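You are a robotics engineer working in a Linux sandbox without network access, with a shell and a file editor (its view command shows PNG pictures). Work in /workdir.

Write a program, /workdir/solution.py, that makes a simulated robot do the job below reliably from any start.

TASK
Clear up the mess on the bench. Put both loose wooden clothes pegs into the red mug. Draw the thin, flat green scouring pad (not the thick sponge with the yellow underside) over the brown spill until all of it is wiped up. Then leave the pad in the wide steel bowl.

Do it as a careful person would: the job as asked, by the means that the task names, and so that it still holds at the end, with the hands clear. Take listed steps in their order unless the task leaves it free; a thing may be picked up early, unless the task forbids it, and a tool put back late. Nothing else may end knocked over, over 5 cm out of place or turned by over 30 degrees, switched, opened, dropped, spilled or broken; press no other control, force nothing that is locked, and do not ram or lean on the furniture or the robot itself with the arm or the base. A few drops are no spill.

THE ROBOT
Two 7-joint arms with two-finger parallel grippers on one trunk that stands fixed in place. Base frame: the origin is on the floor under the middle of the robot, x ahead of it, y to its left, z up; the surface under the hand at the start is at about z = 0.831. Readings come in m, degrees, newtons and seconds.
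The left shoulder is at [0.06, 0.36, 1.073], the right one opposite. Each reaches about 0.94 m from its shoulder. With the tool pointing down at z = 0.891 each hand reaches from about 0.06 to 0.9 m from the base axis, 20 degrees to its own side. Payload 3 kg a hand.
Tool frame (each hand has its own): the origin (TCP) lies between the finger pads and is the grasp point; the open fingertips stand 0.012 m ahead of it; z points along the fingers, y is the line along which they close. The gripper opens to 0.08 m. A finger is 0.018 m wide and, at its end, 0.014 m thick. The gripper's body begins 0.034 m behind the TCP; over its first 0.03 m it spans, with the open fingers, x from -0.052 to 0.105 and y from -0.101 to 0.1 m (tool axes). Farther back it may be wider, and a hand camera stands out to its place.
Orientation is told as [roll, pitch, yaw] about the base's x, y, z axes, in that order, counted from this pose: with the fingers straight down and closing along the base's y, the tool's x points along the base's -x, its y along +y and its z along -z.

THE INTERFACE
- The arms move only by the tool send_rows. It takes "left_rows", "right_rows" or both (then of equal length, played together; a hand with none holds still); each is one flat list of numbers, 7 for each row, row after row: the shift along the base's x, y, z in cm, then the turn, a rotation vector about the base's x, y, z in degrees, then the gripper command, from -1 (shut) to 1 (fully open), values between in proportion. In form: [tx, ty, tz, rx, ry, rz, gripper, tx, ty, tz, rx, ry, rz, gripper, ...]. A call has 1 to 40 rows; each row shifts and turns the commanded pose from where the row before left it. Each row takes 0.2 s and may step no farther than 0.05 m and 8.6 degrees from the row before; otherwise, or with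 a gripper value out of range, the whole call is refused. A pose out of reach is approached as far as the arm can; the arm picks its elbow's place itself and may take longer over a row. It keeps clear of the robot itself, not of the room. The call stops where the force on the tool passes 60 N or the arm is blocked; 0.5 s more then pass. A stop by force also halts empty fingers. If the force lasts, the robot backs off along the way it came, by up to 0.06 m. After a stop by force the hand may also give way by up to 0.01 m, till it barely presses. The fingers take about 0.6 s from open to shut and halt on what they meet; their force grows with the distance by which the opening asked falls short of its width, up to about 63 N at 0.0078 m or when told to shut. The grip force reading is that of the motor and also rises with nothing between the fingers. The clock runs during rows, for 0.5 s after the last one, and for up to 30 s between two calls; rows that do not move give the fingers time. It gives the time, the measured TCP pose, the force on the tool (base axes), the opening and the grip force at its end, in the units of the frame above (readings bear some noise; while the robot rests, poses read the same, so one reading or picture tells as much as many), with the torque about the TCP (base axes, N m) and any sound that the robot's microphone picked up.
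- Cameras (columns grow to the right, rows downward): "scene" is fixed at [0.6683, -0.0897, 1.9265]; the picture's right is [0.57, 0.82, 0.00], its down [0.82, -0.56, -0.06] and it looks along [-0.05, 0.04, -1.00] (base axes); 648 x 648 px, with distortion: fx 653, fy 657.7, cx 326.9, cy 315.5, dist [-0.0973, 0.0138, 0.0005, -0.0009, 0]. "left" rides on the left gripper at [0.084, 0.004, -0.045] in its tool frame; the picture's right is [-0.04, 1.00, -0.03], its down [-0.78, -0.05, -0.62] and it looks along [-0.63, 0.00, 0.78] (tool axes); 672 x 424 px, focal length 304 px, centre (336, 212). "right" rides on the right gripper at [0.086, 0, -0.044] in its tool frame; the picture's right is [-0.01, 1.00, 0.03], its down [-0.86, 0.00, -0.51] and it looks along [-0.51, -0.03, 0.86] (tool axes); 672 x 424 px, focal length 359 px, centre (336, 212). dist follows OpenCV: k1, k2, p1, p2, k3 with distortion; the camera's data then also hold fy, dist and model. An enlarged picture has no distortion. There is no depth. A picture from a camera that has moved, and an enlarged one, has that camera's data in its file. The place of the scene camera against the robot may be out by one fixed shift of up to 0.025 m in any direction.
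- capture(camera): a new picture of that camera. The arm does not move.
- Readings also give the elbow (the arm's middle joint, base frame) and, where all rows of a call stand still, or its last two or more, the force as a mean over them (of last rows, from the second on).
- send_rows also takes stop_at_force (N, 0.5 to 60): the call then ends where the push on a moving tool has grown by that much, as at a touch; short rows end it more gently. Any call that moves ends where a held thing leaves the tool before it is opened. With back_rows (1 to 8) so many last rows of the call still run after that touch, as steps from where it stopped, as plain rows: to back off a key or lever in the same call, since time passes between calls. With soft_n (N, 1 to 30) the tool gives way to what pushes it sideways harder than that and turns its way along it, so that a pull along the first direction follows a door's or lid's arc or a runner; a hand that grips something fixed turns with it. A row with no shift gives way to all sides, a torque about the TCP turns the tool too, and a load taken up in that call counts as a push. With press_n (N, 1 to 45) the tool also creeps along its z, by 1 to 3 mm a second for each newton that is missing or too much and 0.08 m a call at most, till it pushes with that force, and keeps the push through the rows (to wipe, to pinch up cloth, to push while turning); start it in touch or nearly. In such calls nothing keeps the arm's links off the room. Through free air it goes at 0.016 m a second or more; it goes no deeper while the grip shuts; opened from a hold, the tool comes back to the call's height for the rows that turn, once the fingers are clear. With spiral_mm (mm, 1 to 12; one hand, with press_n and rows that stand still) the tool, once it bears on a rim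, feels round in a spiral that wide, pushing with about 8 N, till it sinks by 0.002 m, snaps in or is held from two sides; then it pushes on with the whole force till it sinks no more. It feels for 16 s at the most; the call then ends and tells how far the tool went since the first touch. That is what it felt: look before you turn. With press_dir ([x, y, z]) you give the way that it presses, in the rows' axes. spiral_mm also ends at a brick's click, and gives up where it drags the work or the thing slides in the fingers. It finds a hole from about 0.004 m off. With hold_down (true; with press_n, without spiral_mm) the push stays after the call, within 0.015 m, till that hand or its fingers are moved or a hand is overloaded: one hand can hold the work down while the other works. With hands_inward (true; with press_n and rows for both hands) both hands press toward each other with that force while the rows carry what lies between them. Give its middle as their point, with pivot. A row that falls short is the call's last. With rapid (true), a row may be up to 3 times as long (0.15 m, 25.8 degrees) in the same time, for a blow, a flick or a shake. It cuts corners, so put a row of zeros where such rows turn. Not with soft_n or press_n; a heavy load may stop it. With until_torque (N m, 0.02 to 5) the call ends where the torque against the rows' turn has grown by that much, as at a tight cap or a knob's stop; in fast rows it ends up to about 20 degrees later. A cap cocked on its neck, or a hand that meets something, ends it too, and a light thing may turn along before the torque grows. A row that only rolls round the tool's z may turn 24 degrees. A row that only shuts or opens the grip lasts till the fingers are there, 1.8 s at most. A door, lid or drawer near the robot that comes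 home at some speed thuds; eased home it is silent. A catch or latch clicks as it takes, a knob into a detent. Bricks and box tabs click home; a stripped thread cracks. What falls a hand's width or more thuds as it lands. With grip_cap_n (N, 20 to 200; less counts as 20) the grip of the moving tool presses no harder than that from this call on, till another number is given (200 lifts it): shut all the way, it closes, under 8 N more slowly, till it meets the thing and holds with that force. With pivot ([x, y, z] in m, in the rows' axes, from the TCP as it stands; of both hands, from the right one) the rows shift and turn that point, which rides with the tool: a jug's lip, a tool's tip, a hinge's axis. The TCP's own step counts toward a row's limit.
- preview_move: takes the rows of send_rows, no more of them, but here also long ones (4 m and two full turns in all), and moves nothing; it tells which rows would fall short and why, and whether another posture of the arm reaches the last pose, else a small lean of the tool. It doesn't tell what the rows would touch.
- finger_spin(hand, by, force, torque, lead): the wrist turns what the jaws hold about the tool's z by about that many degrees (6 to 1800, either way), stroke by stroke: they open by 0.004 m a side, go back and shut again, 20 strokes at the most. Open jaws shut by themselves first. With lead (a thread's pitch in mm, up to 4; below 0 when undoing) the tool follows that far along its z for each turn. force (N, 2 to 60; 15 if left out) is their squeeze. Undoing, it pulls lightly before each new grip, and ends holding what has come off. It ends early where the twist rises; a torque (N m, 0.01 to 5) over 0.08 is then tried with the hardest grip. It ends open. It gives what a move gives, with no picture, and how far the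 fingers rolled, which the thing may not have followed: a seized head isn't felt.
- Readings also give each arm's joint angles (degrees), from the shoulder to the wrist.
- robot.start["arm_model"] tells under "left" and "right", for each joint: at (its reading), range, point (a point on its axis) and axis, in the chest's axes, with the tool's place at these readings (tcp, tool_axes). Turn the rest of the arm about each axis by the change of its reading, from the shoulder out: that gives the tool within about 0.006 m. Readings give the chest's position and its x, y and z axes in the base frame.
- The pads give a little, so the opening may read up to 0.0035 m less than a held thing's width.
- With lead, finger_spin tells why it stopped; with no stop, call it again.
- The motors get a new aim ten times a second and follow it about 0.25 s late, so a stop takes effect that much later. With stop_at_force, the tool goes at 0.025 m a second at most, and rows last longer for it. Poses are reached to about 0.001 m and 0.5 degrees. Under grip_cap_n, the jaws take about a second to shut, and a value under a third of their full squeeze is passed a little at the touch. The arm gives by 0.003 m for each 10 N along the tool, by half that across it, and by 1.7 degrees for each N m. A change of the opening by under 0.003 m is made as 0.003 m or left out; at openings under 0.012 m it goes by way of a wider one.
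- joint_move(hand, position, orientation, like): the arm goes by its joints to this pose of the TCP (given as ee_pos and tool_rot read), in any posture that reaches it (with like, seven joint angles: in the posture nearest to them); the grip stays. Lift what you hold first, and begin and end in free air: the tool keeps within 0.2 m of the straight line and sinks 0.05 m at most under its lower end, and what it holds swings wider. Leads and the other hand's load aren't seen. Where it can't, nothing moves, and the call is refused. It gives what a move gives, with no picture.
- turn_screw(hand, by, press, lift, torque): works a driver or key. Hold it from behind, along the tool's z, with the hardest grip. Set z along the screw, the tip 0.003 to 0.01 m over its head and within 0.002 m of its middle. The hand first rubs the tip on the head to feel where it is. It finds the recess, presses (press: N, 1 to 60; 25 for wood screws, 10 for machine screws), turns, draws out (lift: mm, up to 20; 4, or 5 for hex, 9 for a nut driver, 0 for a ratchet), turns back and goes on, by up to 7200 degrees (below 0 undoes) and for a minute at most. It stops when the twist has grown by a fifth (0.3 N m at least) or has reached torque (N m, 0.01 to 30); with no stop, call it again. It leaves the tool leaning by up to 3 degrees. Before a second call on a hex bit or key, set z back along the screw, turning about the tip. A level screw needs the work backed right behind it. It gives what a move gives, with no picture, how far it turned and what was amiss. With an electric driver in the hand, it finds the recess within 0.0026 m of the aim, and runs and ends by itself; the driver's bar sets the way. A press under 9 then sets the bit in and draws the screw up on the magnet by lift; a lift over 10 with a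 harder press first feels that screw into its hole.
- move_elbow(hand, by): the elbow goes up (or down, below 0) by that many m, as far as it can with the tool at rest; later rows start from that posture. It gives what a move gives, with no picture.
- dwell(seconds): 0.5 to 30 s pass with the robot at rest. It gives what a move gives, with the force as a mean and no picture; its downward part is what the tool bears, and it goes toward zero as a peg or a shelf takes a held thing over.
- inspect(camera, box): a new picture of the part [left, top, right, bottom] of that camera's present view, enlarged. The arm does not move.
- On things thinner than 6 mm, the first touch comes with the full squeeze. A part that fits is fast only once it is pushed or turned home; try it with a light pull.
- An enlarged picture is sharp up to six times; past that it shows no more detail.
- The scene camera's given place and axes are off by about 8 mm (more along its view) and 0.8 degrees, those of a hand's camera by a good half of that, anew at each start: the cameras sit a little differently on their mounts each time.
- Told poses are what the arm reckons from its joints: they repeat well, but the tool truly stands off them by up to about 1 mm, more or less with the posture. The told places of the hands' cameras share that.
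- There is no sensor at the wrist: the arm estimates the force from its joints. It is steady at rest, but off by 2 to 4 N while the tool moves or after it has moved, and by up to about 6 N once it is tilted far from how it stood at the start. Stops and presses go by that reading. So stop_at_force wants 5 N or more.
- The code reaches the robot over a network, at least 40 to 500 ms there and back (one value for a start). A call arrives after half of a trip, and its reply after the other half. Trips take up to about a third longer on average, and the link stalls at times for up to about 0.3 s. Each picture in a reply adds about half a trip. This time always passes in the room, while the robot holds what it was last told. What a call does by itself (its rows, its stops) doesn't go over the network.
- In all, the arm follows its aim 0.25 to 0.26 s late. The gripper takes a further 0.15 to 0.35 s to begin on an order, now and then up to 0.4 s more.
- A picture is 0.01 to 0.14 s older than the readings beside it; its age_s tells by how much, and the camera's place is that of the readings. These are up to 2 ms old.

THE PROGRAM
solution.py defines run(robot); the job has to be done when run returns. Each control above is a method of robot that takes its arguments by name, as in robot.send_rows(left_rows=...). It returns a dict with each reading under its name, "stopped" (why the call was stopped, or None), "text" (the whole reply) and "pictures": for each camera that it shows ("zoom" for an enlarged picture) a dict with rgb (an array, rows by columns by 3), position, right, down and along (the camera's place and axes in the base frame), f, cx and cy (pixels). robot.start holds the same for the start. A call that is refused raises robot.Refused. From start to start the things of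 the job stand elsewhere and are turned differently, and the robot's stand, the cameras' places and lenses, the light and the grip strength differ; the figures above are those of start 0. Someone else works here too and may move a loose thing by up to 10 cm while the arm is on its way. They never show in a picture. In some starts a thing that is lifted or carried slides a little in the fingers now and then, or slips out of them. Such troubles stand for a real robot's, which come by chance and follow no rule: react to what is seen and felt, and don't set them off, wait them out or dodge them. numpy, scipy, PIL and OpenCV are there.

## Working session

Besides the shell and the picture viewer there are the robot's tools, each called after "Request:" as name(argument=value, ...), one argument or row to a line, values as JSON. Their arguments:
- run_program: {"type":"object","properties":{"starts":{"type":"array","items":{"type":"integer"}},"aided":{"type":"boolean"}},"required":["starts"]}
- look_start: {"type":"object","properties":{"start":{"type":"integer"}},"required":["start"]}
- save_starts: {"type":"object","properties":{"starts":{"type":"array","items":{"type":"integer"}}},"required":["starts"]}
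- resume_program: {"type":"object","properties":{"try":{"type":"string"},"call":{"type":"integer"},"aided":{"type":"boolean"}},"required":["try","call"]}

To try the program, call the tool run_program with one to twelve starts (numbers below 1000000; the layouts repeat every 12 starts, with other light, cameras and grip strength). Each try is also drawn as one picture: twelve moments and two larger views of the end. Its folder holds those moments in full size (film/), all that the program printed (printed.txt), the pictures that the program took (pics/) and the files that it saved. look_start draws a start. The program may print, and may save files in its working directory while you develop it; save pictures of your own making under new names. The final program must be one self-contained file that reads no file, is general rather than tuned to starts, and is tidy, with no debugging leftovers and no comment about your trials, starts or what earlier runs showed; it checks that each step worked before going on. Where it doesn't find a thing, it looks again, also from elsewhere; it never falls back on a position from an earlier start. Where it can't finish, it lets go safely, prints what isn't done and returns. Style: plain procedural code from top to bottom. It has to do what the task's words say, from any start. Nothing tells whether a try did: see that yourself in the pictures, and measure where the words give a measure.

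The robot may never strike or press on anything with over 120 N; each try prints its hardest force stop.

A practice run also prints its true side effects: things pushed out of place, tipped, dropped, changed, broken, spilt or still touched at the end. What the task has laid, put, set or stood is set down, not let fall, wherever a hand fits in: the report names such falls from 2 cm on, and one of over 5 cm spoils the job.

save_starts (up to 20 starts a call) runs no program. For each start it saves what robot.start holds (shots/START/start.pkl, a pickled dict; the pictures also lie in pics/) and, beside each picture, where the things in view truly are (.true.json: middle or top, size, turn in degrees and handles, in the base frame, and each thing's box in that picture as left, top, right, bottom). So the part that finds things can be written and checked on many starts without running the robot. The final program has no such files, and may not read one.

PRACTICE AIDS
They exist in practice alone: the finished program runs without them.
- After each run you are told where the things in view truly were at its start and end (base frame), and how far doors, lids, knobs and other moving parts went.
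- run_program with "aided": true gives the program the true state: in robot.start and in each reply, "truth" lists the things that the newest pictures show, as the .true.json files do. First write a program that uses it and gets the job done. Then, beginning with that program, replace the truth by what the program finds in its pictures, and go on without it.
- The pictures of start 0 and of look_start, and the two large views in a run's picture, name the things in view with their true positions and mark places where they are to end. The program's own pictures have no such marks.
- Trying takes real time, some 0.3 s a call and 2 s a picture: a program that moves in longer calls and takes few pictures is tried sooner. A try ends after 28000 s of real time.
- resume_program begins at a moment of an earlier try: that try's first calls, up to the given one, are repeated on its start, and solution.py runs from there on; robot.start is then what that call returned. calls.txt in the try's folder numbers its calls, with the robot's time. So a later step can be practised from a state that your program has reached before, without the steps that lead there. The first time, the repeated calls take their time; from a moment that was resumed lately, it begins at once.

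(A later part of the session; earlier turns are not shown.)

View /workdir/w/m0.png

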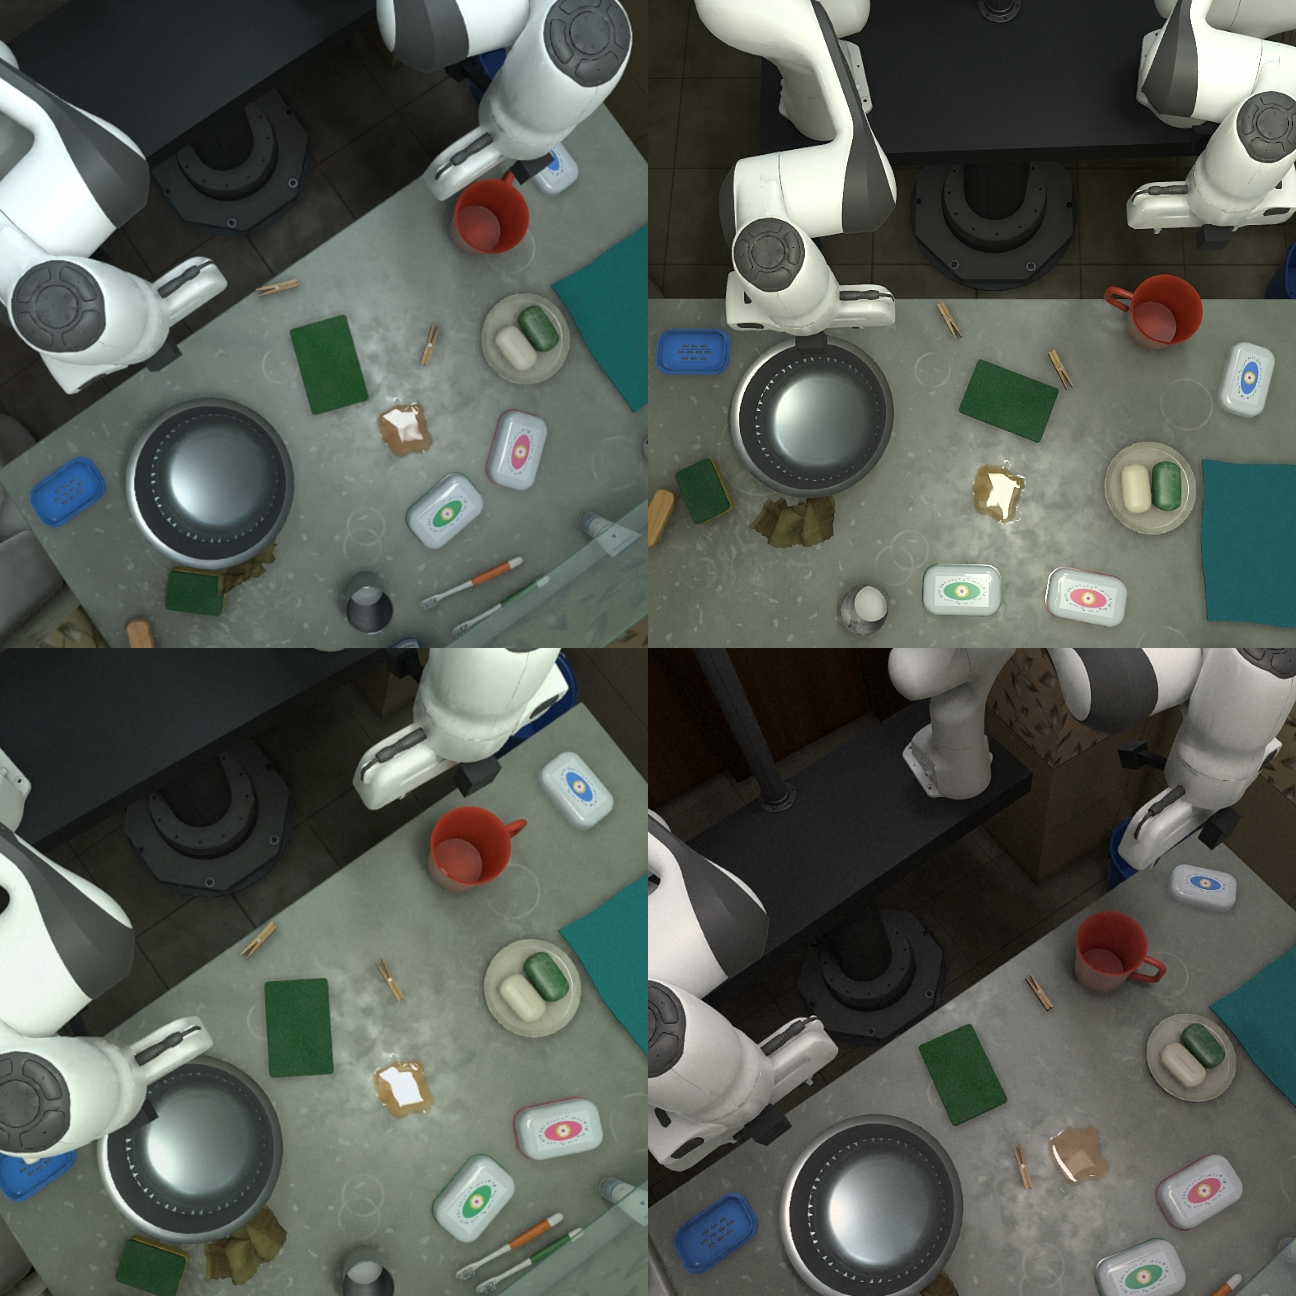

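View /workdir/w/m1.png

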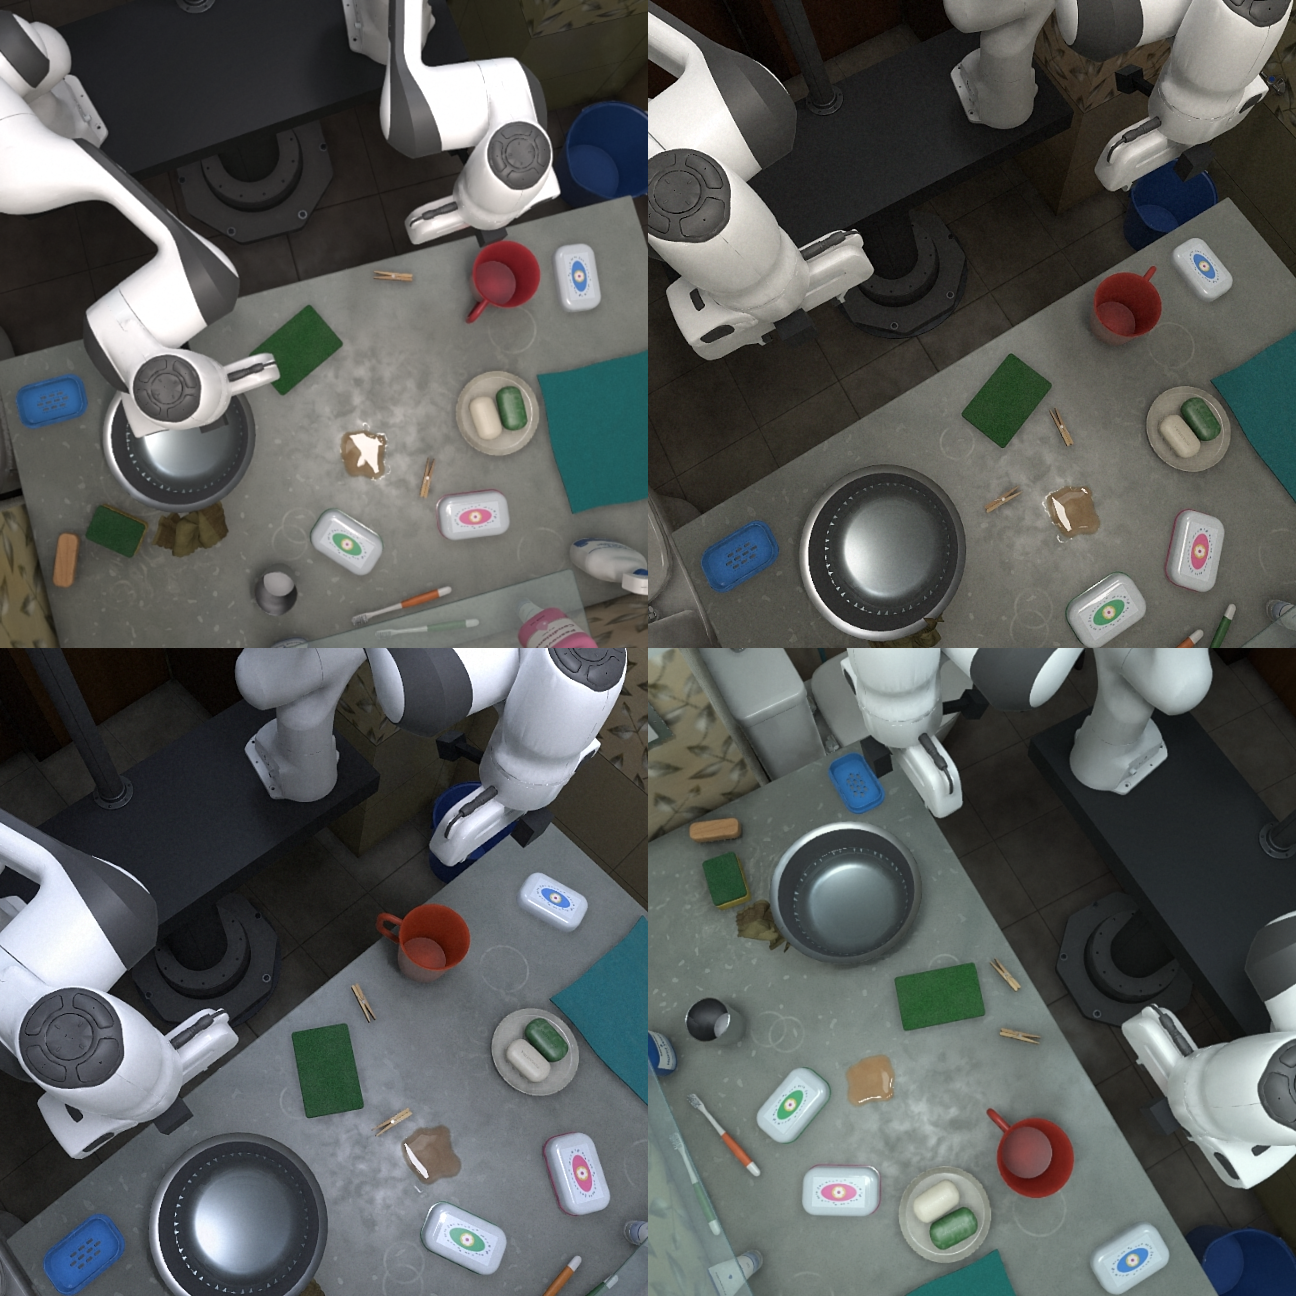

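View /workdir/w/m2.png

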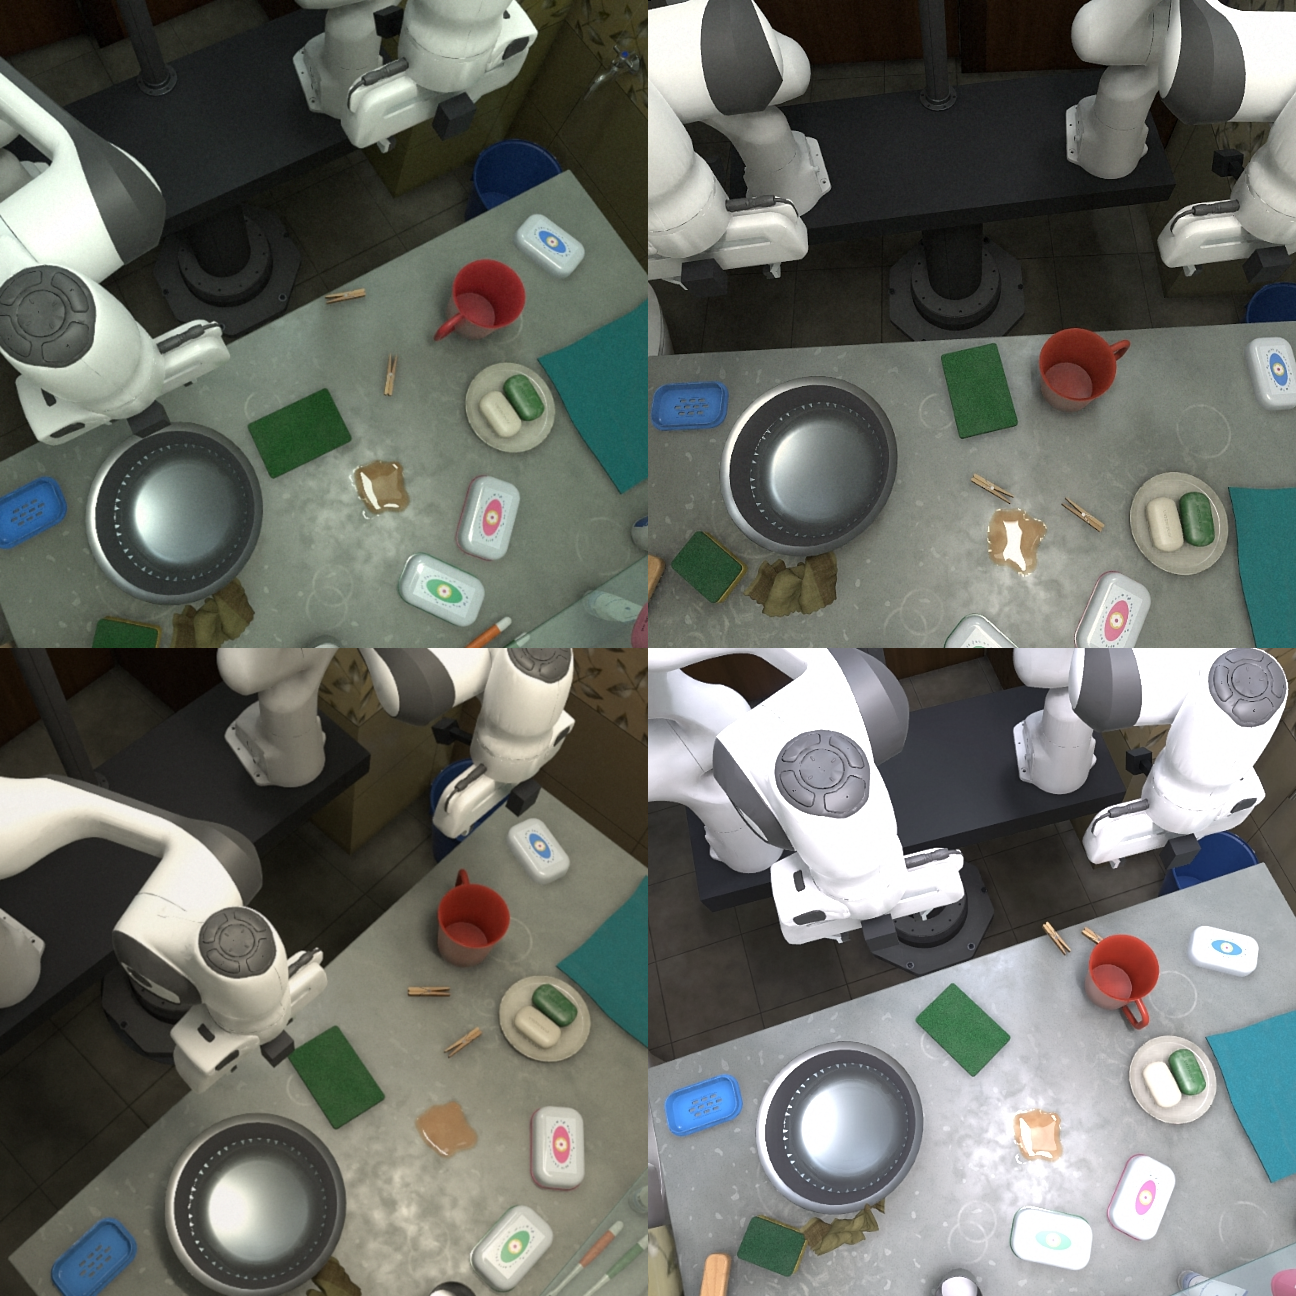

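```bash
cd /workdir; python3 -c "
import pickle,json,numpy as np
for i in range(20):
    s=pickle.load(open(f'shots/{i}/start.pkl','rb'))
    print('==',i,s['left_ee_pos'],s['left_tool_rot'],s['right_ee_pos'],s['right_tool_rot'],s['pictures']['scene']['position'],s['pictures']['scene']['f'],s['pictures']['left']['f'],s['pictures']['right']['f'])
    T=json.load(open(f'shots/{i}/pics/000_scene.true.json'))['things']
    for t in T:
        if t['name'] in('peg jaw','bar of soap','soap box lid'):continue
        if 'corners' in t:
            c=np.array(t['corners']);print('  ',t['name'],t['centre'],np.round(np.linalg.norm(c-np.roll(c,1,0),axis=1),3),t['top_z'], np.round(np.degrees(np.arctan2(*(c[0]-c[3])[[1,0]]))))
        else: print('  ',t['name'],t['centre'],t.get('size'),t.get('yaw'),t.get('tilt'),t.get('foot_top_z'))
"
```

```text
== 0 [0.5812, 0.191, 1.2082] [0.0, 0.0, 0.0] [0.5224, -0.2478, 1.1862] [0.0, 0.0, 0.0] [ 0.6683 -0.0897  1.9265] 653.0 303.5 358.9
   clothes peg [0.747, 0.051, 0.836] [0.072, 0.009, 0.01] -52.0 2 [0.831, 0.842]
   bath mug [0.622, 0.251, 0.89] [0.162, 0.115, 0.118] -62.0 0 [0.831, 0.949]
   clothes peg [0.523, -0.107, 0.836] [0.072, 0.009, 0.01] 70.0 2 [0.831, 0.842]
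   scouring pad [0.678, -0.107, 0.836] [0.147 0.095 0.147 0.096] 0.84 -19.0
   steel bowl [0.723, -0.365, 0.877] [0.266, 0.259, 0.093] -180.0 0 [0.831, 0.924]
== 1 [0.5028, 0.2169, 1.2064] [0.0, -0.1, -0.1] [0.6175, -0.283, 1.2012] [-0.1, -0.1, -0.1] [ 0.856  -0.0844  2.2371] 812.5 370.6 338.5
   clothes peg [0.626, 0.069, 0.834] [0.072, 0.009, 0.01] -157.0 2 [0.828, 0.839]
   bath mug [0.544, 0.214, 0.887] [0.162, 0.115, 0.118] 64.0 0 [0.828, 0.946]
   clothes peg [0.532, -0.121, 0.834] [0.072, 0.009, 0.01] -154.0 2 [0.828, 0.839]
   scouring pad [0.678, -0.025, 0.833] [0.096 0.146 0.096 0.146] 0.837 -23.0
   steel bowl [0.701, -0.348, 0.875] [0.266, 0.259, 0.093] 178.0 0 [0.828, 0.921]
== 2 [0.5354, 0.2005, 1.23] [0.0, 0.0, -0.1] [0.6464, -0.2453, 1.1642] [0.0, 0.0, -0.1] [ 0.7065 -0.0284  1.8969] 682.1 350.8 347.6
   clothes peg [0.692, 0.088, 0.832] [0.072, 0.009, 0.01] -1.0 2 [0.826, 0.837]
   bath mug [0.589, 0.301, 0.885] [0.162, 0.115, 0.118] -95.0 0 [0.826, 0.944]
   clothes peg [0.535, -0.055, 0.832] [0.072, 0.009, 0.01] 107.0 2 [0.826, 0.837]
   scouring pad [0.683, -0.071, 0.831] [0.146 0.096 0.146 0.096] 0.835 -27.0
   steel bowl [0.753, -0.29, 0.873] [0.266, 0.259, 0.093] -175.0 0 [0.826, 0.919]
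   soap box [0.653, -0.529, 0.838] [0.13, 0.082, 0.023] -85.0 0 [0.826, 0.849]
   sponge [0.881, -0.444, 0.843] [0.062 0.09  0.059 0.09 ] 0.858 -48.0
== 3 [0.6482, 0.2487, 1.2236] [0.1, 0.1, 0.0] [0.5842, -0.3235, 1.1674] [0.0, 0.0, 0.1] [ 0.831  -0.2261  1.8472] 606.7 359.7 322.5
   clothes peg [0.803, -0.113, 0.837] [0.072, 0.009, 0.01] -24.0 2 [0.831, 0.842]
   bath mug [0.657, 0.23, 0.89] [0.162, 0.115, 0.118] -154.0 0 [0.831, 0.949]
   clothes peg [0.599, 0.105, 0.837] [0.072, 0.009, 0.01] -9.0 2 [0.831, 0.842]
   scouring pad [0.625, -0.089, 0.836] [0.146 0.095 0.146 0.095] 0.84 -15.0
   steel bowl [0.711, -0.325, 0.878] [0.266, 0.259, 0.093] 177.0 0 [0.831, 0.924]
   soap box [0.578, -0.548, 0.843] [0.13, 0.082, 0.023] -93.0 0 [0.831, 0.854]
   bench lamp switch rocker [0.863, -0.649, 1.099] None None None None
   sponge [0.804, -0.521, 0.848] [0.061 0.09  0.06  0.091] 0.863 -38.0
   soap saucer [0.854, 0.226, 0.838] [0.154, 0.15, 0.014] 177.0 0 [0.831, 0.845]
== 4 [0.5572, 0.2542, 1.2008] [0.0, 0.0, 0.0] [0.6655, -0.172, 1.2024] [0.0, 0.0, 0.1] [ 0.7141 -0.0286  2.2629] 771.0 300.4 311.3
   clothes peg [0.925, 0.097, 0.843] [0.072, 0.009, 0.01] -33.0 2 [0.837, 0.848]
   bath mug [0.644, 0.322, 0.896] [0.162, 0.115, 0.118] 123.0 0 [0.837, 0.955]
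   clothes peg [0.558, 0.167, 0.843] [0.072, 0.009, 0.01] 65.0 2 [0.837, 0.848]
   scouring pad [0.625, -0.049, 0.842] [0.147 0.096 0.146 0.096] 0.846 -69.0
   steel bowl [0.702, -0.286, 0.884] [0.266, 0.259, 0.093] 175.0 0 [0.837, 0.93]
== 5 [0.557, 0.2715, 1.2305] [0.0, 0.0, 0.0] [0.5172, -0.2168, 1.25] [0.0, -0.1, -0.1] [ 0.8062 -0.135   1.8808] 574.5 315.7 323.4
   clothes peg [0.768, 0.051, 0.832] [0.072, 0.009, 0.01] -6.0 2 [0.827, 0.837]
   bath mug [0.643, 0.265, 0.886] [0.162, 0.115, 0.118] -68.0 0 [0.827, 0.945]
   clothes peg [0.822, -0.103, 0.832] [0.072, 0.009, 0.01] -90.0 2 [0.827, 0.837]
   scouring pad [0.676, -0.007, 0.831] [0.147 0.096 0.146 0.095] 0.836 -69.0
   steel bowl [0.792, -0.312, 0.873] [0.266, 0.259, 0.093] -178.0 0 [0.827, 0.92]
== 6 [0.5452, 0.2713, 1.2301] [0.0, 0.0, 0.0] [0.5523, -0.2258, 1.1971] [0.0, 0.0, -0.1] [ 0.726  -0.1588  1.8746] 610.6 365.8 343.5
   clothes peg [0.747, 0.011, 0.834] [0.072, 0.009, 0.01] 82.0 2 [0.829, 0.839]
   bath mug [0.538, 0.234, 0.888] [0.162, 0.115, 0.118] 24.0 0 [0.829, 0.947]
   clothes peg [0.556, 0.106, 0.834] [0.072, 0.009, 0.01] 167.0 2 [0.829, 0.839]
   scouring pad [0.609, -0.02, 0.833] [0.146 0.096 0.146 0.096] 0.838 -28.0
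   steel bowl [0.716, -0.278, 0.875] [0.266, 0.259, 0.093] -178.0 0 [0.829, 0.922]
== 7 [0.5118, 0.2326, 1.1962] [-0.1, 0.0, 0.0] [0.5567, -0.2807, 1.211] [0.0, 0.0, -0.1] [0.7078 0.1262 1.8751] 574.8 331.5 372.4
   clothes peg [0.532, -0.044, 0.849] [0.072, 0.009, 0.01] 99.0 2 [0.843, 0.854]
   bath mug [0.672, 0.217, 0.902] [0.162, 0.115, 0.118] 103.0 0 [0.843, 0.961]
   clothes peg [0.567, 0.063, 0.849] [0.072, 0.009, 0.01] -45.0 2 [0.843, 0.854]
   scouring pad [0.653, -0.073, 0.848] [0.146 0.095 0.146 0.096] 0.852 -20.0
   steel bowl [0.701, -0.304, 0.89] [0.266, 0.259, 0.093] 177.0 0 [0.843, 0.936]
   soap box [0.571, -0.528, 0.855] [0.13, 0.082, 0.023] -93.0 0 [0.843, 0.866]
== 8 [0.4931, 0.1845, 1.2767] [0.0, 0.0, 0.0] [0.6165, -0.2247, 1.203] [0.0, 0.0, 0.0] [ 0.8146 -0.1147  1.8785] 608.4 360.5 301.9
   clothes peg [0.67, 0.106, 0.845] [0.072, 0.009, 0.01] -37.0 2 [0.84, 0.851]
   bath mug [0.646, 0.267, 0.899] [0.162, 0.115, 0.118] 99.0 0 [0.84, 0.958]
   clothes peg [0.51, 0.105, 0.845] [0.072, 0.009, 0.01] 75.0 2 [0.84, 0.851]
   scouring pad [0.687, -0.077, 0.845] [0.096 0.146 0.096 0.145] 0.849 -2.0
   steel bowl [0.716, -0.3, 0.886] [0.266, 0.259, 0.093] -179.0 0 [0.84, 0.933]
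== 9 [0.5988, 0.2837, 1.2053] [-0.1, 0.0, 0.0] [0.5431, -0.2942, 1.2287] [0.1, -0.1, -0.1] [ 0.9145 -0.066   1.8148] 590.7 320.0 313.3
   clothes peg [0.765, -0.018, 0.85] [0.072, 0.009, 0.01] -128.0 2 [0.844, 0.855]
   bath mug [0.61, 0.154, 0.903] [0.162, 0.115, 0.118] -72.0 0 [0.844, 0.962]
   clothes peg [0.828, 0.113, 0.85] [0.072, 0.009, 0.01] 45.0 2 [0.844, 0.855]
   scouring pad [0.601, -0.017, 0.849] [0.095 0.146 0.096 0.147] 0.853 -85.0
   steel bowl [0.701, -0.287, 0.891] [0.266, 0.259, 0.093] 175.0 0 [0.844, 0.937]
   soap box [0.562, -0.505, 0.856] [0.13, 0.082, 0.023] -95.0 0 [0.844, 0.867]
   soap saucer [0.861, 0.26, 0.851] [0.154, 0.15, 0.014] 175.0 0 [0.844, 0.858]
== 10 [0.5881, 0.2634, 1.247] [0.0, -0.1, -0.1] [0.6185, -0.1709, 1.2126] [0.0, 0.2, 0.0] [ 0.9083 -0.319   2.1742] 845.9 371.9 373.3
   clothes peg [0.639, 0.167, 0.836] [0.072, 0.009, 0.01] -133.0 2 [0.831, 0.841]
   bath mug [0.6, 0.289, 0.889] [0.162, 0.115, 0.118] -37.0 0 [0.831, 0.948]
   clothes peg [0.745, 0.143, 0.836] [0.072, 0.009, 0.01] 84.0 2 [0.831, 0.841]
   scouring pad [0.642, -0.054, 0.835] [0.146 0.097 0.146 0.096] 0.839 -10.0
   steel bowl [0.72, -0.287, 0.877] [0.266, 0.259, 0.093] -177.0 0 [0.831, 0.923]
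== 11 [0.5296, 0.2571, 1.1998] [0.0, 0.0, 0.0] [0.5461, -0.1085, 1.2349] [0.0, 0.0, 0.0] [ 0.8062 -0.0784  1.8575] 573.7 361.6 310.5
   clothes peg [0.497, 0.19, 0.847] [0.072, 0.009, 0.01] -161.0 2 [0.841, 0.852]
   bath mug [0.636, 0.254, 0.9] [0.162, 0.115, 0.118] -175.0 0 [0.841, 0.959]
   clothes peg [0.524, 0.266, 0.847] [0.072, 0.009, 0.01] -144.0 2 [0.841, 0.852]
   scouring pad [0.616, -0.031, 0.846] [0.095 0.146 0.095 0.146] 0.85 -60.0
   steel bowl [0.727, -0.265, 0.888] [0.266, 0.259, 0.093] -177.0 0 [0.841, 0.934]
== 12 [0.5227, 0.2134, 1.2261] [0.0, 0.0, 0.0] [0.4513, -0.2546, 1.1932] [0.0, 0.0, 0.0] [ 0.6929 -0.0277  1.9223] 602.6 368.8 358.7
   clothes peg [0.747, 0.051, 0.836] [0.072, 0.009, 0.01] -52.0 2 [0.831, 0.842]
   bath mug [0.623, 0.251, 0.89] [0.162, 0.115, 0.118] -62.0 0 [0.831, 0.949]
   clothes peg [0.523, -0.107, 0.836] [0.072, 0.009, 0.01] 70.0 2 [0.831, 0.842]
   scouring pad [0.678, -0.107, 0.836] [0.147 0.095 0.147 0.096] 0.84 -19.0
   steel bowl [0.723, -0.365, 0.877] [0.266, 0.259, 0.093] -180.0 0 [0.831, 0.924]
== 13 [0.6024, 0.2092, 1.2018] [0.0, 0.0, 0.0] [0.5989, -0.2628, 1.2121] [0.0, 0.0, 0.0] [ 0.8526 -0.22    1.8612] 606.3 326.1 322.1
   clothes peg [0.626, 0.069, 0.834] [0.072, 0.009, 0.01] -157.0 2 [0.828, 0.839]
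   bath mug [0.544, 0.214, 0.887] [0.162, 0.115, 0.118] 64.0 0 [0.828, 0.946]
   clothes peg [0.532, -0.121, 0.834] [0.072, 0.009, 0.01] -154.0 2 [0.828, 0.839]
   scouring pad [0.678, -0.025, 0.833] [0.096 0.146 0.096 0.146] 0.837 -23.0
   steel bowl [0.701, -0.348, 0.875] [0.266, 0.259, 0.093] 178.0 0 [0.828, 0.921]
   soap saucer [0.835, 0.205, 0.835] [0.154, 0.15, 0.014] 178.0 0 [0.828, 0.842]
== 14 [0.6323, 0.194, 1.1947] [0.0, 0.0, -0.1] [0.5377, -0.1885, 1.2639] [0.0, 0.0, -0.1] [ 0.5908 -0.1443  1.8986] 787.8 354.2 316.5
   clothes peg [0.692, 0.088, 0.832] [0.072, 0.009, 0.01] -1.0 2 [0.826, 0.837]
   bath mug [0.589, 0.301, 0.885] [0.162, 0.115, 0.118] -95.0 0 [0.826, 0.944]
   clothes peg [0.535, -0.055, 0.832] [0.072, 0.009, 0.01] 107.0 2 [0.826, 0.837]
   scouring pad [0.683, -0.071, 0.831] [0.146 0.096 0.146 0.096] 0.835 -27.0
   steel bowl [0.753, -0.29, 0.873] [0.266, 0.259, 0.093] -175.0 0 [0.826, 0.919]
   soap saucer [0.818, 0.276, 0.833] [0.154, 0.15, 0.014] -175.0 0 [0.826, 0.84]
== 15 [0.4618, 0.1493, 1.2622] [0.0, 0.0, 0.1] [0.47, -0.2524, 1.165] [0.0, -0.1, 0.0] [ 0.5475 -0.2019  1.8825] 560.9 357.2 363.7
   clothes peg [0.803, -0.112, 0.837] [0.072, 0.009, 0.01] -24.0 2 [0.831, 0.842]
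   bath mug [0.657, 0.231, 0.89] [0.162, 0.115, 0.118] -154.0 0 [0.831, 0.949]
   clothes peg [0.599, 0.105, 0.837] [0.072, 0.009, 0.01] -9.0 2 [0.831, 0.842]
   scouring pad [0.625, -0.089, 0.836] [0.146 0.096 0.146 0.096] 0.84 -15.0
   steel bowl [0.711, -0.325, 0.878] [0.266, 0.259, 0.093] 177.0 0 [0.831, 0.924]
== 16 [0.579, 0.2853, 1.2199] [0.0, 0.1, 0.0] [0.4718, -0.2146, 1.2237] [0.0, 0.0, 0.0] [ 0.7326 -0.1437  1.8964] 587.4 363.3 309.1
   clothes peg [0.925, 0.097, 0.843] [0.072, 0.009, 0.01] -33.0 2 [0.837, 0.848]
   bath mug [0.644, 0.322, 0.896] [0.162, 0.115, 0.118] 123.0 0 [0.837, 0.955]
   clothes peg [0.558, 0.167, 0.843] [0.072, 0.009, 0.01] 65.0 2 [0.837, 0.848]
   scouring pad [0.625, -0.049, 0.842] [0.147 0.096 0.146 0.096] 0.846 -69.0
   steel bowl [0.702, -0.286, 0.884] [0.266, 0.259, 0.093] 175.0 0 [0.837, 0.93]
== 17 [0.5804, 0.165, 1.2371] [0.0, -0.1, 0.1] [0.5309, -0.2484, 1.1932] [0.0, 0.0, 0.0] [ 0.9065 -0.2536  1.8342] 580.7 310.9 294.8
   clothes peg [0.768, 0.051, 0.832] [0.072, 0.009, 0.01] -6.0 2 [0.827, 0.837]
   bath mug [0.643, 0.265, 0.886] [0.162, 0.115, 0.118] -68.0 0 [0.827, 0.945]
   clothes peg [0.822, -0.103, 0.832] [0.072, 0.009, 0.01] -90.0 2 [0.827, 0.837]
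   scouring pad [0.676, -0.007, 0.831] [0.147 0.096 0.146 0.095] 0.836 -69.0
   steel bowl [0.792, -0.312, 0.873] [0.266, 0.259, 0.093] -178.0 0 [0.827, 0.92]
== 18 [0.5486, 0.2105, 1.2597] [0.0, -0.2, 0.0] [0.5284, -0.1992, 1.174] [0.0, 0.0, 0.0] [0.842  0.1556 1.8259] 633.7 360.0 335.6
   clothes peg [0.747, 0.011, 0.834] [0.072, 0.009, 0.01] 82.0 2 [0.829, 0.839]
   bath mug [0.538, 0.234, 0.888] [0.162, 0.115, 0.118] 24.0 0 [0.829, 0.947]
   clothes peg [0.556, 0.106, 0.834] [0.072, 0.009, 0.01] 167.0 2 [0.829, 0.839]
   scouring pad [0.609, -0.02, 0.833] [0.146 0.096 0.146 0.096] 0.838 -28.0
   steel bowl [0.716, -0.278, 0.875] [0.266, 0.259, 0.093] -178.0 0 [0.829, 0.922]
== 19 [0.6029, 0.2779, 1.1814] [0.0, 0.1, 0.1] [0.641, -0.271, 1.2225] [0.0, 0.0, 0.0] [0.6141 0.051  1.8996] 622.8 362.6 313.4
   clothes peg [0.532, -0.044, 0.849] [0.072, 0.009, 0.01] 99.0 2 [0.843, 0.854]
   bath mug [0.672, 0.217, 0.902] [0.162, 0.115, 0.118] 103.0 0 [0.843, 0.961]
   clothes peg [0.567, 0.063, 0.849] [0.072, 0.009, 0.01] -45.0 2 [0.843, 0.854]
   scouring pad [0.653, -0.073, 0.848] [0.146 0.095 0.146 0.096] 0.852 -20.0
   steel bowl [0.701, -0.304, 0.89] [0.266, 0.259, 0.093] 177.0 0 [0.843, 0.936]
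   soap saucer [0.838, 0.249, 0.85] [0.154, 0.15, 0.014] 177.0 0 [0.843, 0.857]
   bench lamp switch rocker [0.857, -0.626, 1.111] None None None None
```

```bash
cd /workdir; python3 -c "
import cv2,numpy as np
ims=[np.hstack([cv2.imread(f'shots/{i}/pics/000_{c}.png') for c in ('right','left')]) for i in (1,4,11)]
cv2.imwrite('w/h.png',np.vstack(ims))
"
```

```text
(no output)
```

View /workdir/w/h.png

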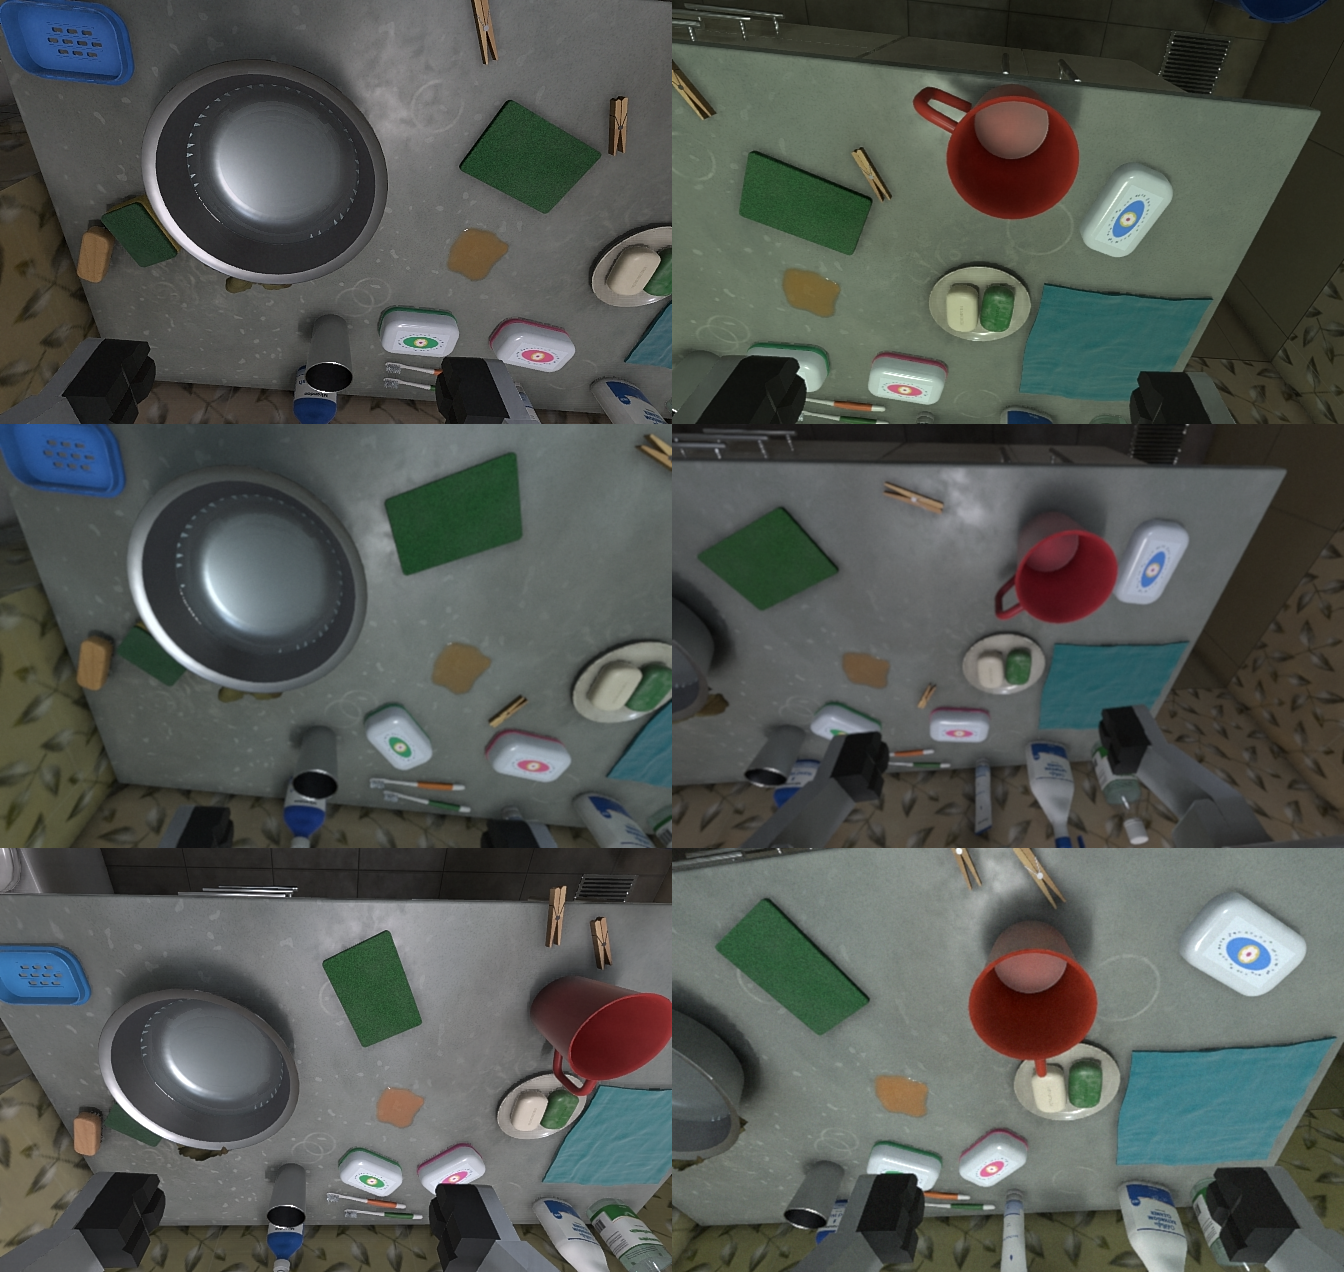

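```bash
cd /workdir; cat > w/lib0.py <<'EOF'
import numpy as np, cv2, pickle
from scipy.spatial.transform import Rotation as Rot
R0=np.diag([-1.,1.,-1.])
S={}
def rv(axis,deg):
    a=np.asarray(axis,float); return Rot.from_rotvec(a/np.linalg.norm(a)*np.radians(deg)).as_matrix()
def Rz(d): return rv([0,0,1],d)
def pose(h):
    r=S['r']; return np.array(r[h+'_ee_pos']), Rot.from_euler('xyz',r[h+'_tool_rot'],degrees=True).as_matrix()@R0
def log(h,tag=''):
    r=S['r']; print(tag,'t',r['t'],r[h+'_ee_pos'],r[h+'_tool_rot'],'F',r[h+'_contact_force'],'w',r[h+'_width'],'g',r[h+'_grip_force'],r[h+'_joint angles'],r['stopped'],list(r.get('pictures',{})))
def rows(h,rs,tag='',**kw):
    for i in range(0,len(rs),40):
        S['r']=S['robot'].send_rows(**{h+'_rows':[float(x) for r in rs[i:i+40] for x in r]},**kw)
        log(h,tag)
        if S['r']['stopped']: break
    S['g'+h]=rs[-1][6]
    return S['r']
def go(h,p,R=None,g=None,step=0.04,tag='',**kw):
    p0,Ra=pose(h)
    if R is None: R=Ra
    if g is None: g=S['g'+h]
    d=np.asarray(p)-p0; w=Rot.from_matrix(R@Ra.T).as_rotvec(degrees=True)
    n=int(max(1,np.ceil(np.linalg.norm(d)/step),np.ceil(np.linalg.norm(w)/8)))
    return rows(h,[[*(d/n*100),*(w/n),g]]*n,tag,**kw)
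def grip(h,g,n=1,**kw):
    return rows(h,[[0]*6+[g]]*n,'grip',**kw)
def init(robot):
    S['robot']=robot; S['r']=robot.start
    for h in('left','right'): S['g'+h]=1 if robot.start[h+'_width']>0.07 else -1
def truth(name,r=None):
    return [t for t in (r or S['r'])['truth'] if t['name']==name]
def proj(c,p):
    d=np.asarray(p)-c['position']; z=d@c['along']
    return np.array([c['cx']+c['f']*(d@c['right'])/z,c['cy']+c['f']*(d@c['down'])/z])
def zoom(cam,p,half):
    c=S['robot'].capture(camera=cam)['pictures'][cam]
    u,v=proj(c,p); H,W=c['rgb'].shape[:2]
    try: return S['robot'].inspect(camera=cam,box=[int(max(0,u-half)),int(max(0,v-half)),int(min(W,u+half)),int(min(H,v+half))])
    except Exception as e: print('zoom',e)
EOF
cat > w/e1.py <<'EOF'
def run(robot):
    init(robot)
    st=robot.start
    print(st['truth'])
    pegs=truth('clothes peg',st); mug=truth('bath mug',st)[0]; pad=truth('scouring pad',st)[0]
    zb=mug['foot_top_z'][0]
    mc=np.array([0.633,0.232])
    h='left'
    pg=pegs[0]; c=np.array(pg['centre'])
    R=Rz(pg['yaw'])@R0
    go(h,[c[0],c[1],zb+0.2],R,g=0.2); print(S['r']['text']); print(S['r'].keys())
    robot.capture(camera='left')
    zoom('right',pose(h)[0]+[0,0,0.04],120)
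    go(h,[c[0],c[1],zb+0.06],R)
    robot.capture(camera='left')
    go(h,[c[0],c[1],zb+0.025],R)
    go(h,[c[0],c[1],zb],R,step=0.003,stop_at_force=6,tag='touch'); print(S['r']['text'])
    go(h,pose(h)[0]+[0,0,0.002],R)
    grip(h,-1,grip_cap_n=30)
    go(h,[c[0],c[1],zb+0.2],R)
    print(robot.capture(camera='left')['truth'])
    go(h,[*mc,zb+0.2],R0)
    robot.capture(camera='left')
    go(h,[*mc,zb+0.11],R0)
    go(h,[*mc,zb+0.07],R0,step=0.003,stop_at_force=6,tag='rim')
    go(h,pose(h)[0]+[0,0,0.004],R0)
    robot.capture(camera='left')
    grip(h,0)
    go(h,[*mc,zb+0.25],R0)
    robot.capture(camera='left')
    go(h,[0.5,0.25,zb+0.25],Rz(-60)@rv([0,1,0],-15)@R0)
    h='right'
    c=np.array(pad['centre']); k=np.array(pad['corners'])
    e=k[0]-k[3]
    if np.linalg.norm(e)<0.12: e=k[1]-k[0]
    yaw=(np.degrees(np.arctan2(e[1],e[0]))+90)%180-90
    R=Rz(yaw)@R0
    go(h,[c[0],c[1],zb+0.15],R,g=0.6)
    go(h,[c[0],c[1],zb+0.03],R)
    go(h,[c[0],c[1],zb],R,step=0.003,stop_at_force=6,tag='touch')
    zoom('left',c,70)
    grip(h,-1,n=6,press_n=10); print(S['r']['text'])
    print(truth('scouring pad',zoom('left',c,70)))
    robot.capture(camera='right')
    go(h,[c[0],c[1],zb+0.08],R,step=0.02)
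    print(truth('scouring pad',zoom('left',c+[0,0,0.05],70)))
    robot.capture(camera='right')
EOF
cat w/lib0.py w/e1.py > solution.py
```

```text
(no output)
```

Request:
run_program(
  starts=[0],
  aided=true,
)

```text
start 0: the program ran to its end; ended at 46 s after 35 calls; force stops 0; side effects: scourer was laid on the spill, not wiped over it; picture: runs/002_start0/film.png
truly, at the start (base frame, m): clothes peg middle [0.747, 0.051, 0.836], turned -52.0 degrees; bath mug middle [0.622, 0.251, 0.89], turned -62.0 degrees; clothes peg middle [0.523, -0.107, 0.836], turned 70.0 degrees; scouring pad middle [0.678, -0.107, 0.836]; steel bowl middle [0.723, -0.365, 0.877], turned -180.0 degrees; peg jaw middle [0.519, -0.101, 0.836], turned to -0.0 degrees (shut 0.0, open 14.0); soap box lid middle [0.599, 0.404, 0.845], turned -180.0 degrees; peg jaw middle [0.754, 0.051, 0.836], turned to -0.0 degrees (shut 0.0, open 14.0); bar of soap middle [0.83, 0.219, 0.848], turned 178.0 degrees; bar of soap middle [0.834, 0.168, 0.848], turned -177.0 degrees
truly, at the end (base frame, m): clothes peg middle [0.633, 0.219, 0.84], turned 5.0 degrees; bath mug middle [0.622, 0.252, 0.89], turned -62.0 degrees; clothes peg middle [0.523, -0.107, 0.836], turned 70.0 degrees; scouring pad middle [0.679, -0.107, 0.836]; steel bowl middle [0.723, -0.365, 0.877], turned -180.0 degrees; peg jaw middle [0.519, -0.101, 0.836], turned to -0.0 degrees (shut 0.0, open 14.0); peg jaw middle [0.637, 0.225, 0.84], turned to -0.0 degrees (shut 0.0, open 14.0); soap box lid middle [0.599, 0.404, 0.845], turned -180.0 degrees; soap box lid middle [0.987, -0.085, 0.857], turned -84.0 degrees; soap box middle [0.987, -0.085, 0.842], turned -84.0 degrees; bar of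 soap middle [0.834, 0.168, 0.848], turned -177.0 degrees; top bench chest drawer middle [0.789, -0.376, 0.718], slid to -0.0 (shut 0.0, open 0.535); khaki wiping cloth middle [0.869, -0.381, 0.806], its own corners [[0.847, -0.307, 0.715], [0.865, -0.428, 0.705], [0.889, -0.465, 0.881], [0.806, -0.314, 0.835]], 14% lying open; soap saucer middle [0.832, 0.193, 0.838], turned -180.0 degrees; soap box lid middle [0.974, 0.071, 0.857], turned -51.0 degrees; soap box middle [0.974, 0.071, 0.842], turned -51.0 degrees
truly, parts that move: peg jaw turns from 0 (shut) to 14 (open) degrees: -0 at the start, -0 to -0 on the way, -0 at the end; peg jaw turns from 0 (shut) to 14 (open) degrees: -0 at the start, -0 to -0 on the way, -0 at the end; peg jaw turns from 0 (shut) to 14 (open) degrees: -0 at the start, -0 to -0 on the way, -0 at the end; peg jaw turns from 0 (shut) to 14 (open) degrees: -0 at the start, -0 to -0 on the way, -0 at the end; peg jaw turns from 0 (shut) to 14 (open) degrees: -0 at the start, -0 to -0 on the way, -0 at the end; peg jaw turns from 0 (shut) to 14 (open) degrees: -0 at the start, -0 to -0 on the way, -0 at the end; peg jaw turns from 0 (shut) to 14 (open) degrees: -0 at the start, -0 to -0 on the way, -0 at the end; peg jaw turns from 0 (shut) to 14 (open) degrees: -0 at the start, -0 to -0 on the way, -0 at the end
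.2, 0.9, 0.8] w 0.04 g 0.0 [10.7, 18.1, 1.9, 118.4, -0.6, 44.0, 12.7] None []
 t 25.7 [0.6329, 0.2322, 1.0819] [-0.1, 0.0, 0.3] F [0.3, 0.9, 0.7] w 0.04 g 0.0 [10.5, 6.2, 2.2, 109.1, -0.2, 64.6, 12.9] None []
 t 28.4 [0.5004, 0.2493, 1.0806] [0.1, -15.3, -60.3] F [-0.8, 0.5, 1.9] w 0.04 g 0.1 [15.1, -21.7, -4.1, 143.0, 13.2, 49.2, -56.9] None []
 t 31.4 [0.6781, -0.1079, 0.9821] [0.1, 0.0, -18.6] F [0.1, 0.8, 1.1] w 0.064 g 0.0 [12.9, 25.8, 10.8, 96.6, -5.4, 58.1, 44.1] None []
 t 33.0 [0.677, -0.107, 0.8616] [0.1, 0.0, -18.6] F [-1.2, 1.2, 2.0] w 0.064 g 0.1 [14.1, 35.7, 9.1, 99.9, -7.4, 44.9, 45.4] None []
touch t 35.1 [0.679, -0.1066, 0.8515] [0.1, 0.0, -18.6] F [-1.2, 1.2, 3.9] w 0.064 g 0.0 [14.3, 37.0, 8.9, 99.4, -7.6, 44.1, 45.5] stopped in row 7 (right hand): the force on the tool changed by as much as was asked; the commanded pose now lies on the row's line, as far along as the tool got []
grip t 42.5 [0.6791, -0.1067, 0.8502] [-0.1, -0.4, -18.6] F [-0.9, 0.2, 10.0] w 0.0 g 21.8 [14.6, 37.1, 8.6, 99.4, -7.9, 43.9, 45.8] None []
t: 42.5
left_ee_pos: [0.5002, 0.2496, 1.0808]
left_tool_rot: [0.1, -15.3, -60.2]
left_contact_force: [-0.5, 0.7, 1.0]
left_mean force: [-0.64, 0.69, 0.95]
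left_wrist_torque: [-0.14, -0.08, 0.16]
left_width: 0.04
left_grip_force: 0.1
left_joint angles: [15.1, -21.6, -4.1, 142.9, 13.1, 49.2, -56.9]
left_elbow: [0.023, 0.3761, 1.3969]
right_ee_pos: [0.6791, -0.1067, 0.8502]
right_tool_rot: [-0.1, -0.4, -18.6]
right_contact_force: [-0.9, 0.2, 10.0]
right_mean force: [-0.88, 0.25, 9.97]
right_wrist_torque: [-0.09, 0.07, -0.06]
right_width: 0.0
right_grip_force: 21.8
right_joint angles: [14.6, 37.1, 8.6, 99.4, -7.9, 43.9, 45.8]
right_elbow: [0.3041, -0.2841, 1.276]
right joints allow a turn about the tool's z of: [100.0, -280.0]
chest position: [-0.0003, 0.0001, 1.073]
chest axes: [[1.0, 0.0, 0.0002], [0.0, 1.0, 0.0], [-0.0002, 0.0, 1.0]]
[{'name': 'scouring pad', 'centre': [0.679, -0.106, 0.838], 'corners': [[0.728, -0.176, 0.841], [0.762, -0.083, 0.838], [0.629, -0.037, 0.84], [0.598, -0.132, 0.84]], 'top_z': 0.847}]
 t 44.5 [0.6771, -0.1075, 0.8757] [0.0, 0.1, -19.1] F [-1.1, 1.2, 1.1] w 0.0 g 21.6 [14.2, 34.3, 9.0, 99.8, -6.9, 46.5, 45.6] stopped in row 3 (right hand): the held thing left the tool; the commanded pose is now the measured one []
[{'name': 'scouring pad', 'centre': [0.679, -0.107, 0.836], 'corners': [[0.732, -0.176, 0.837], [0.763, -0.085, 0.837], [0.625, -0.038, 0.834], [0.594, -0.128, 0.835]], 'top_z': 0.84}]
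```

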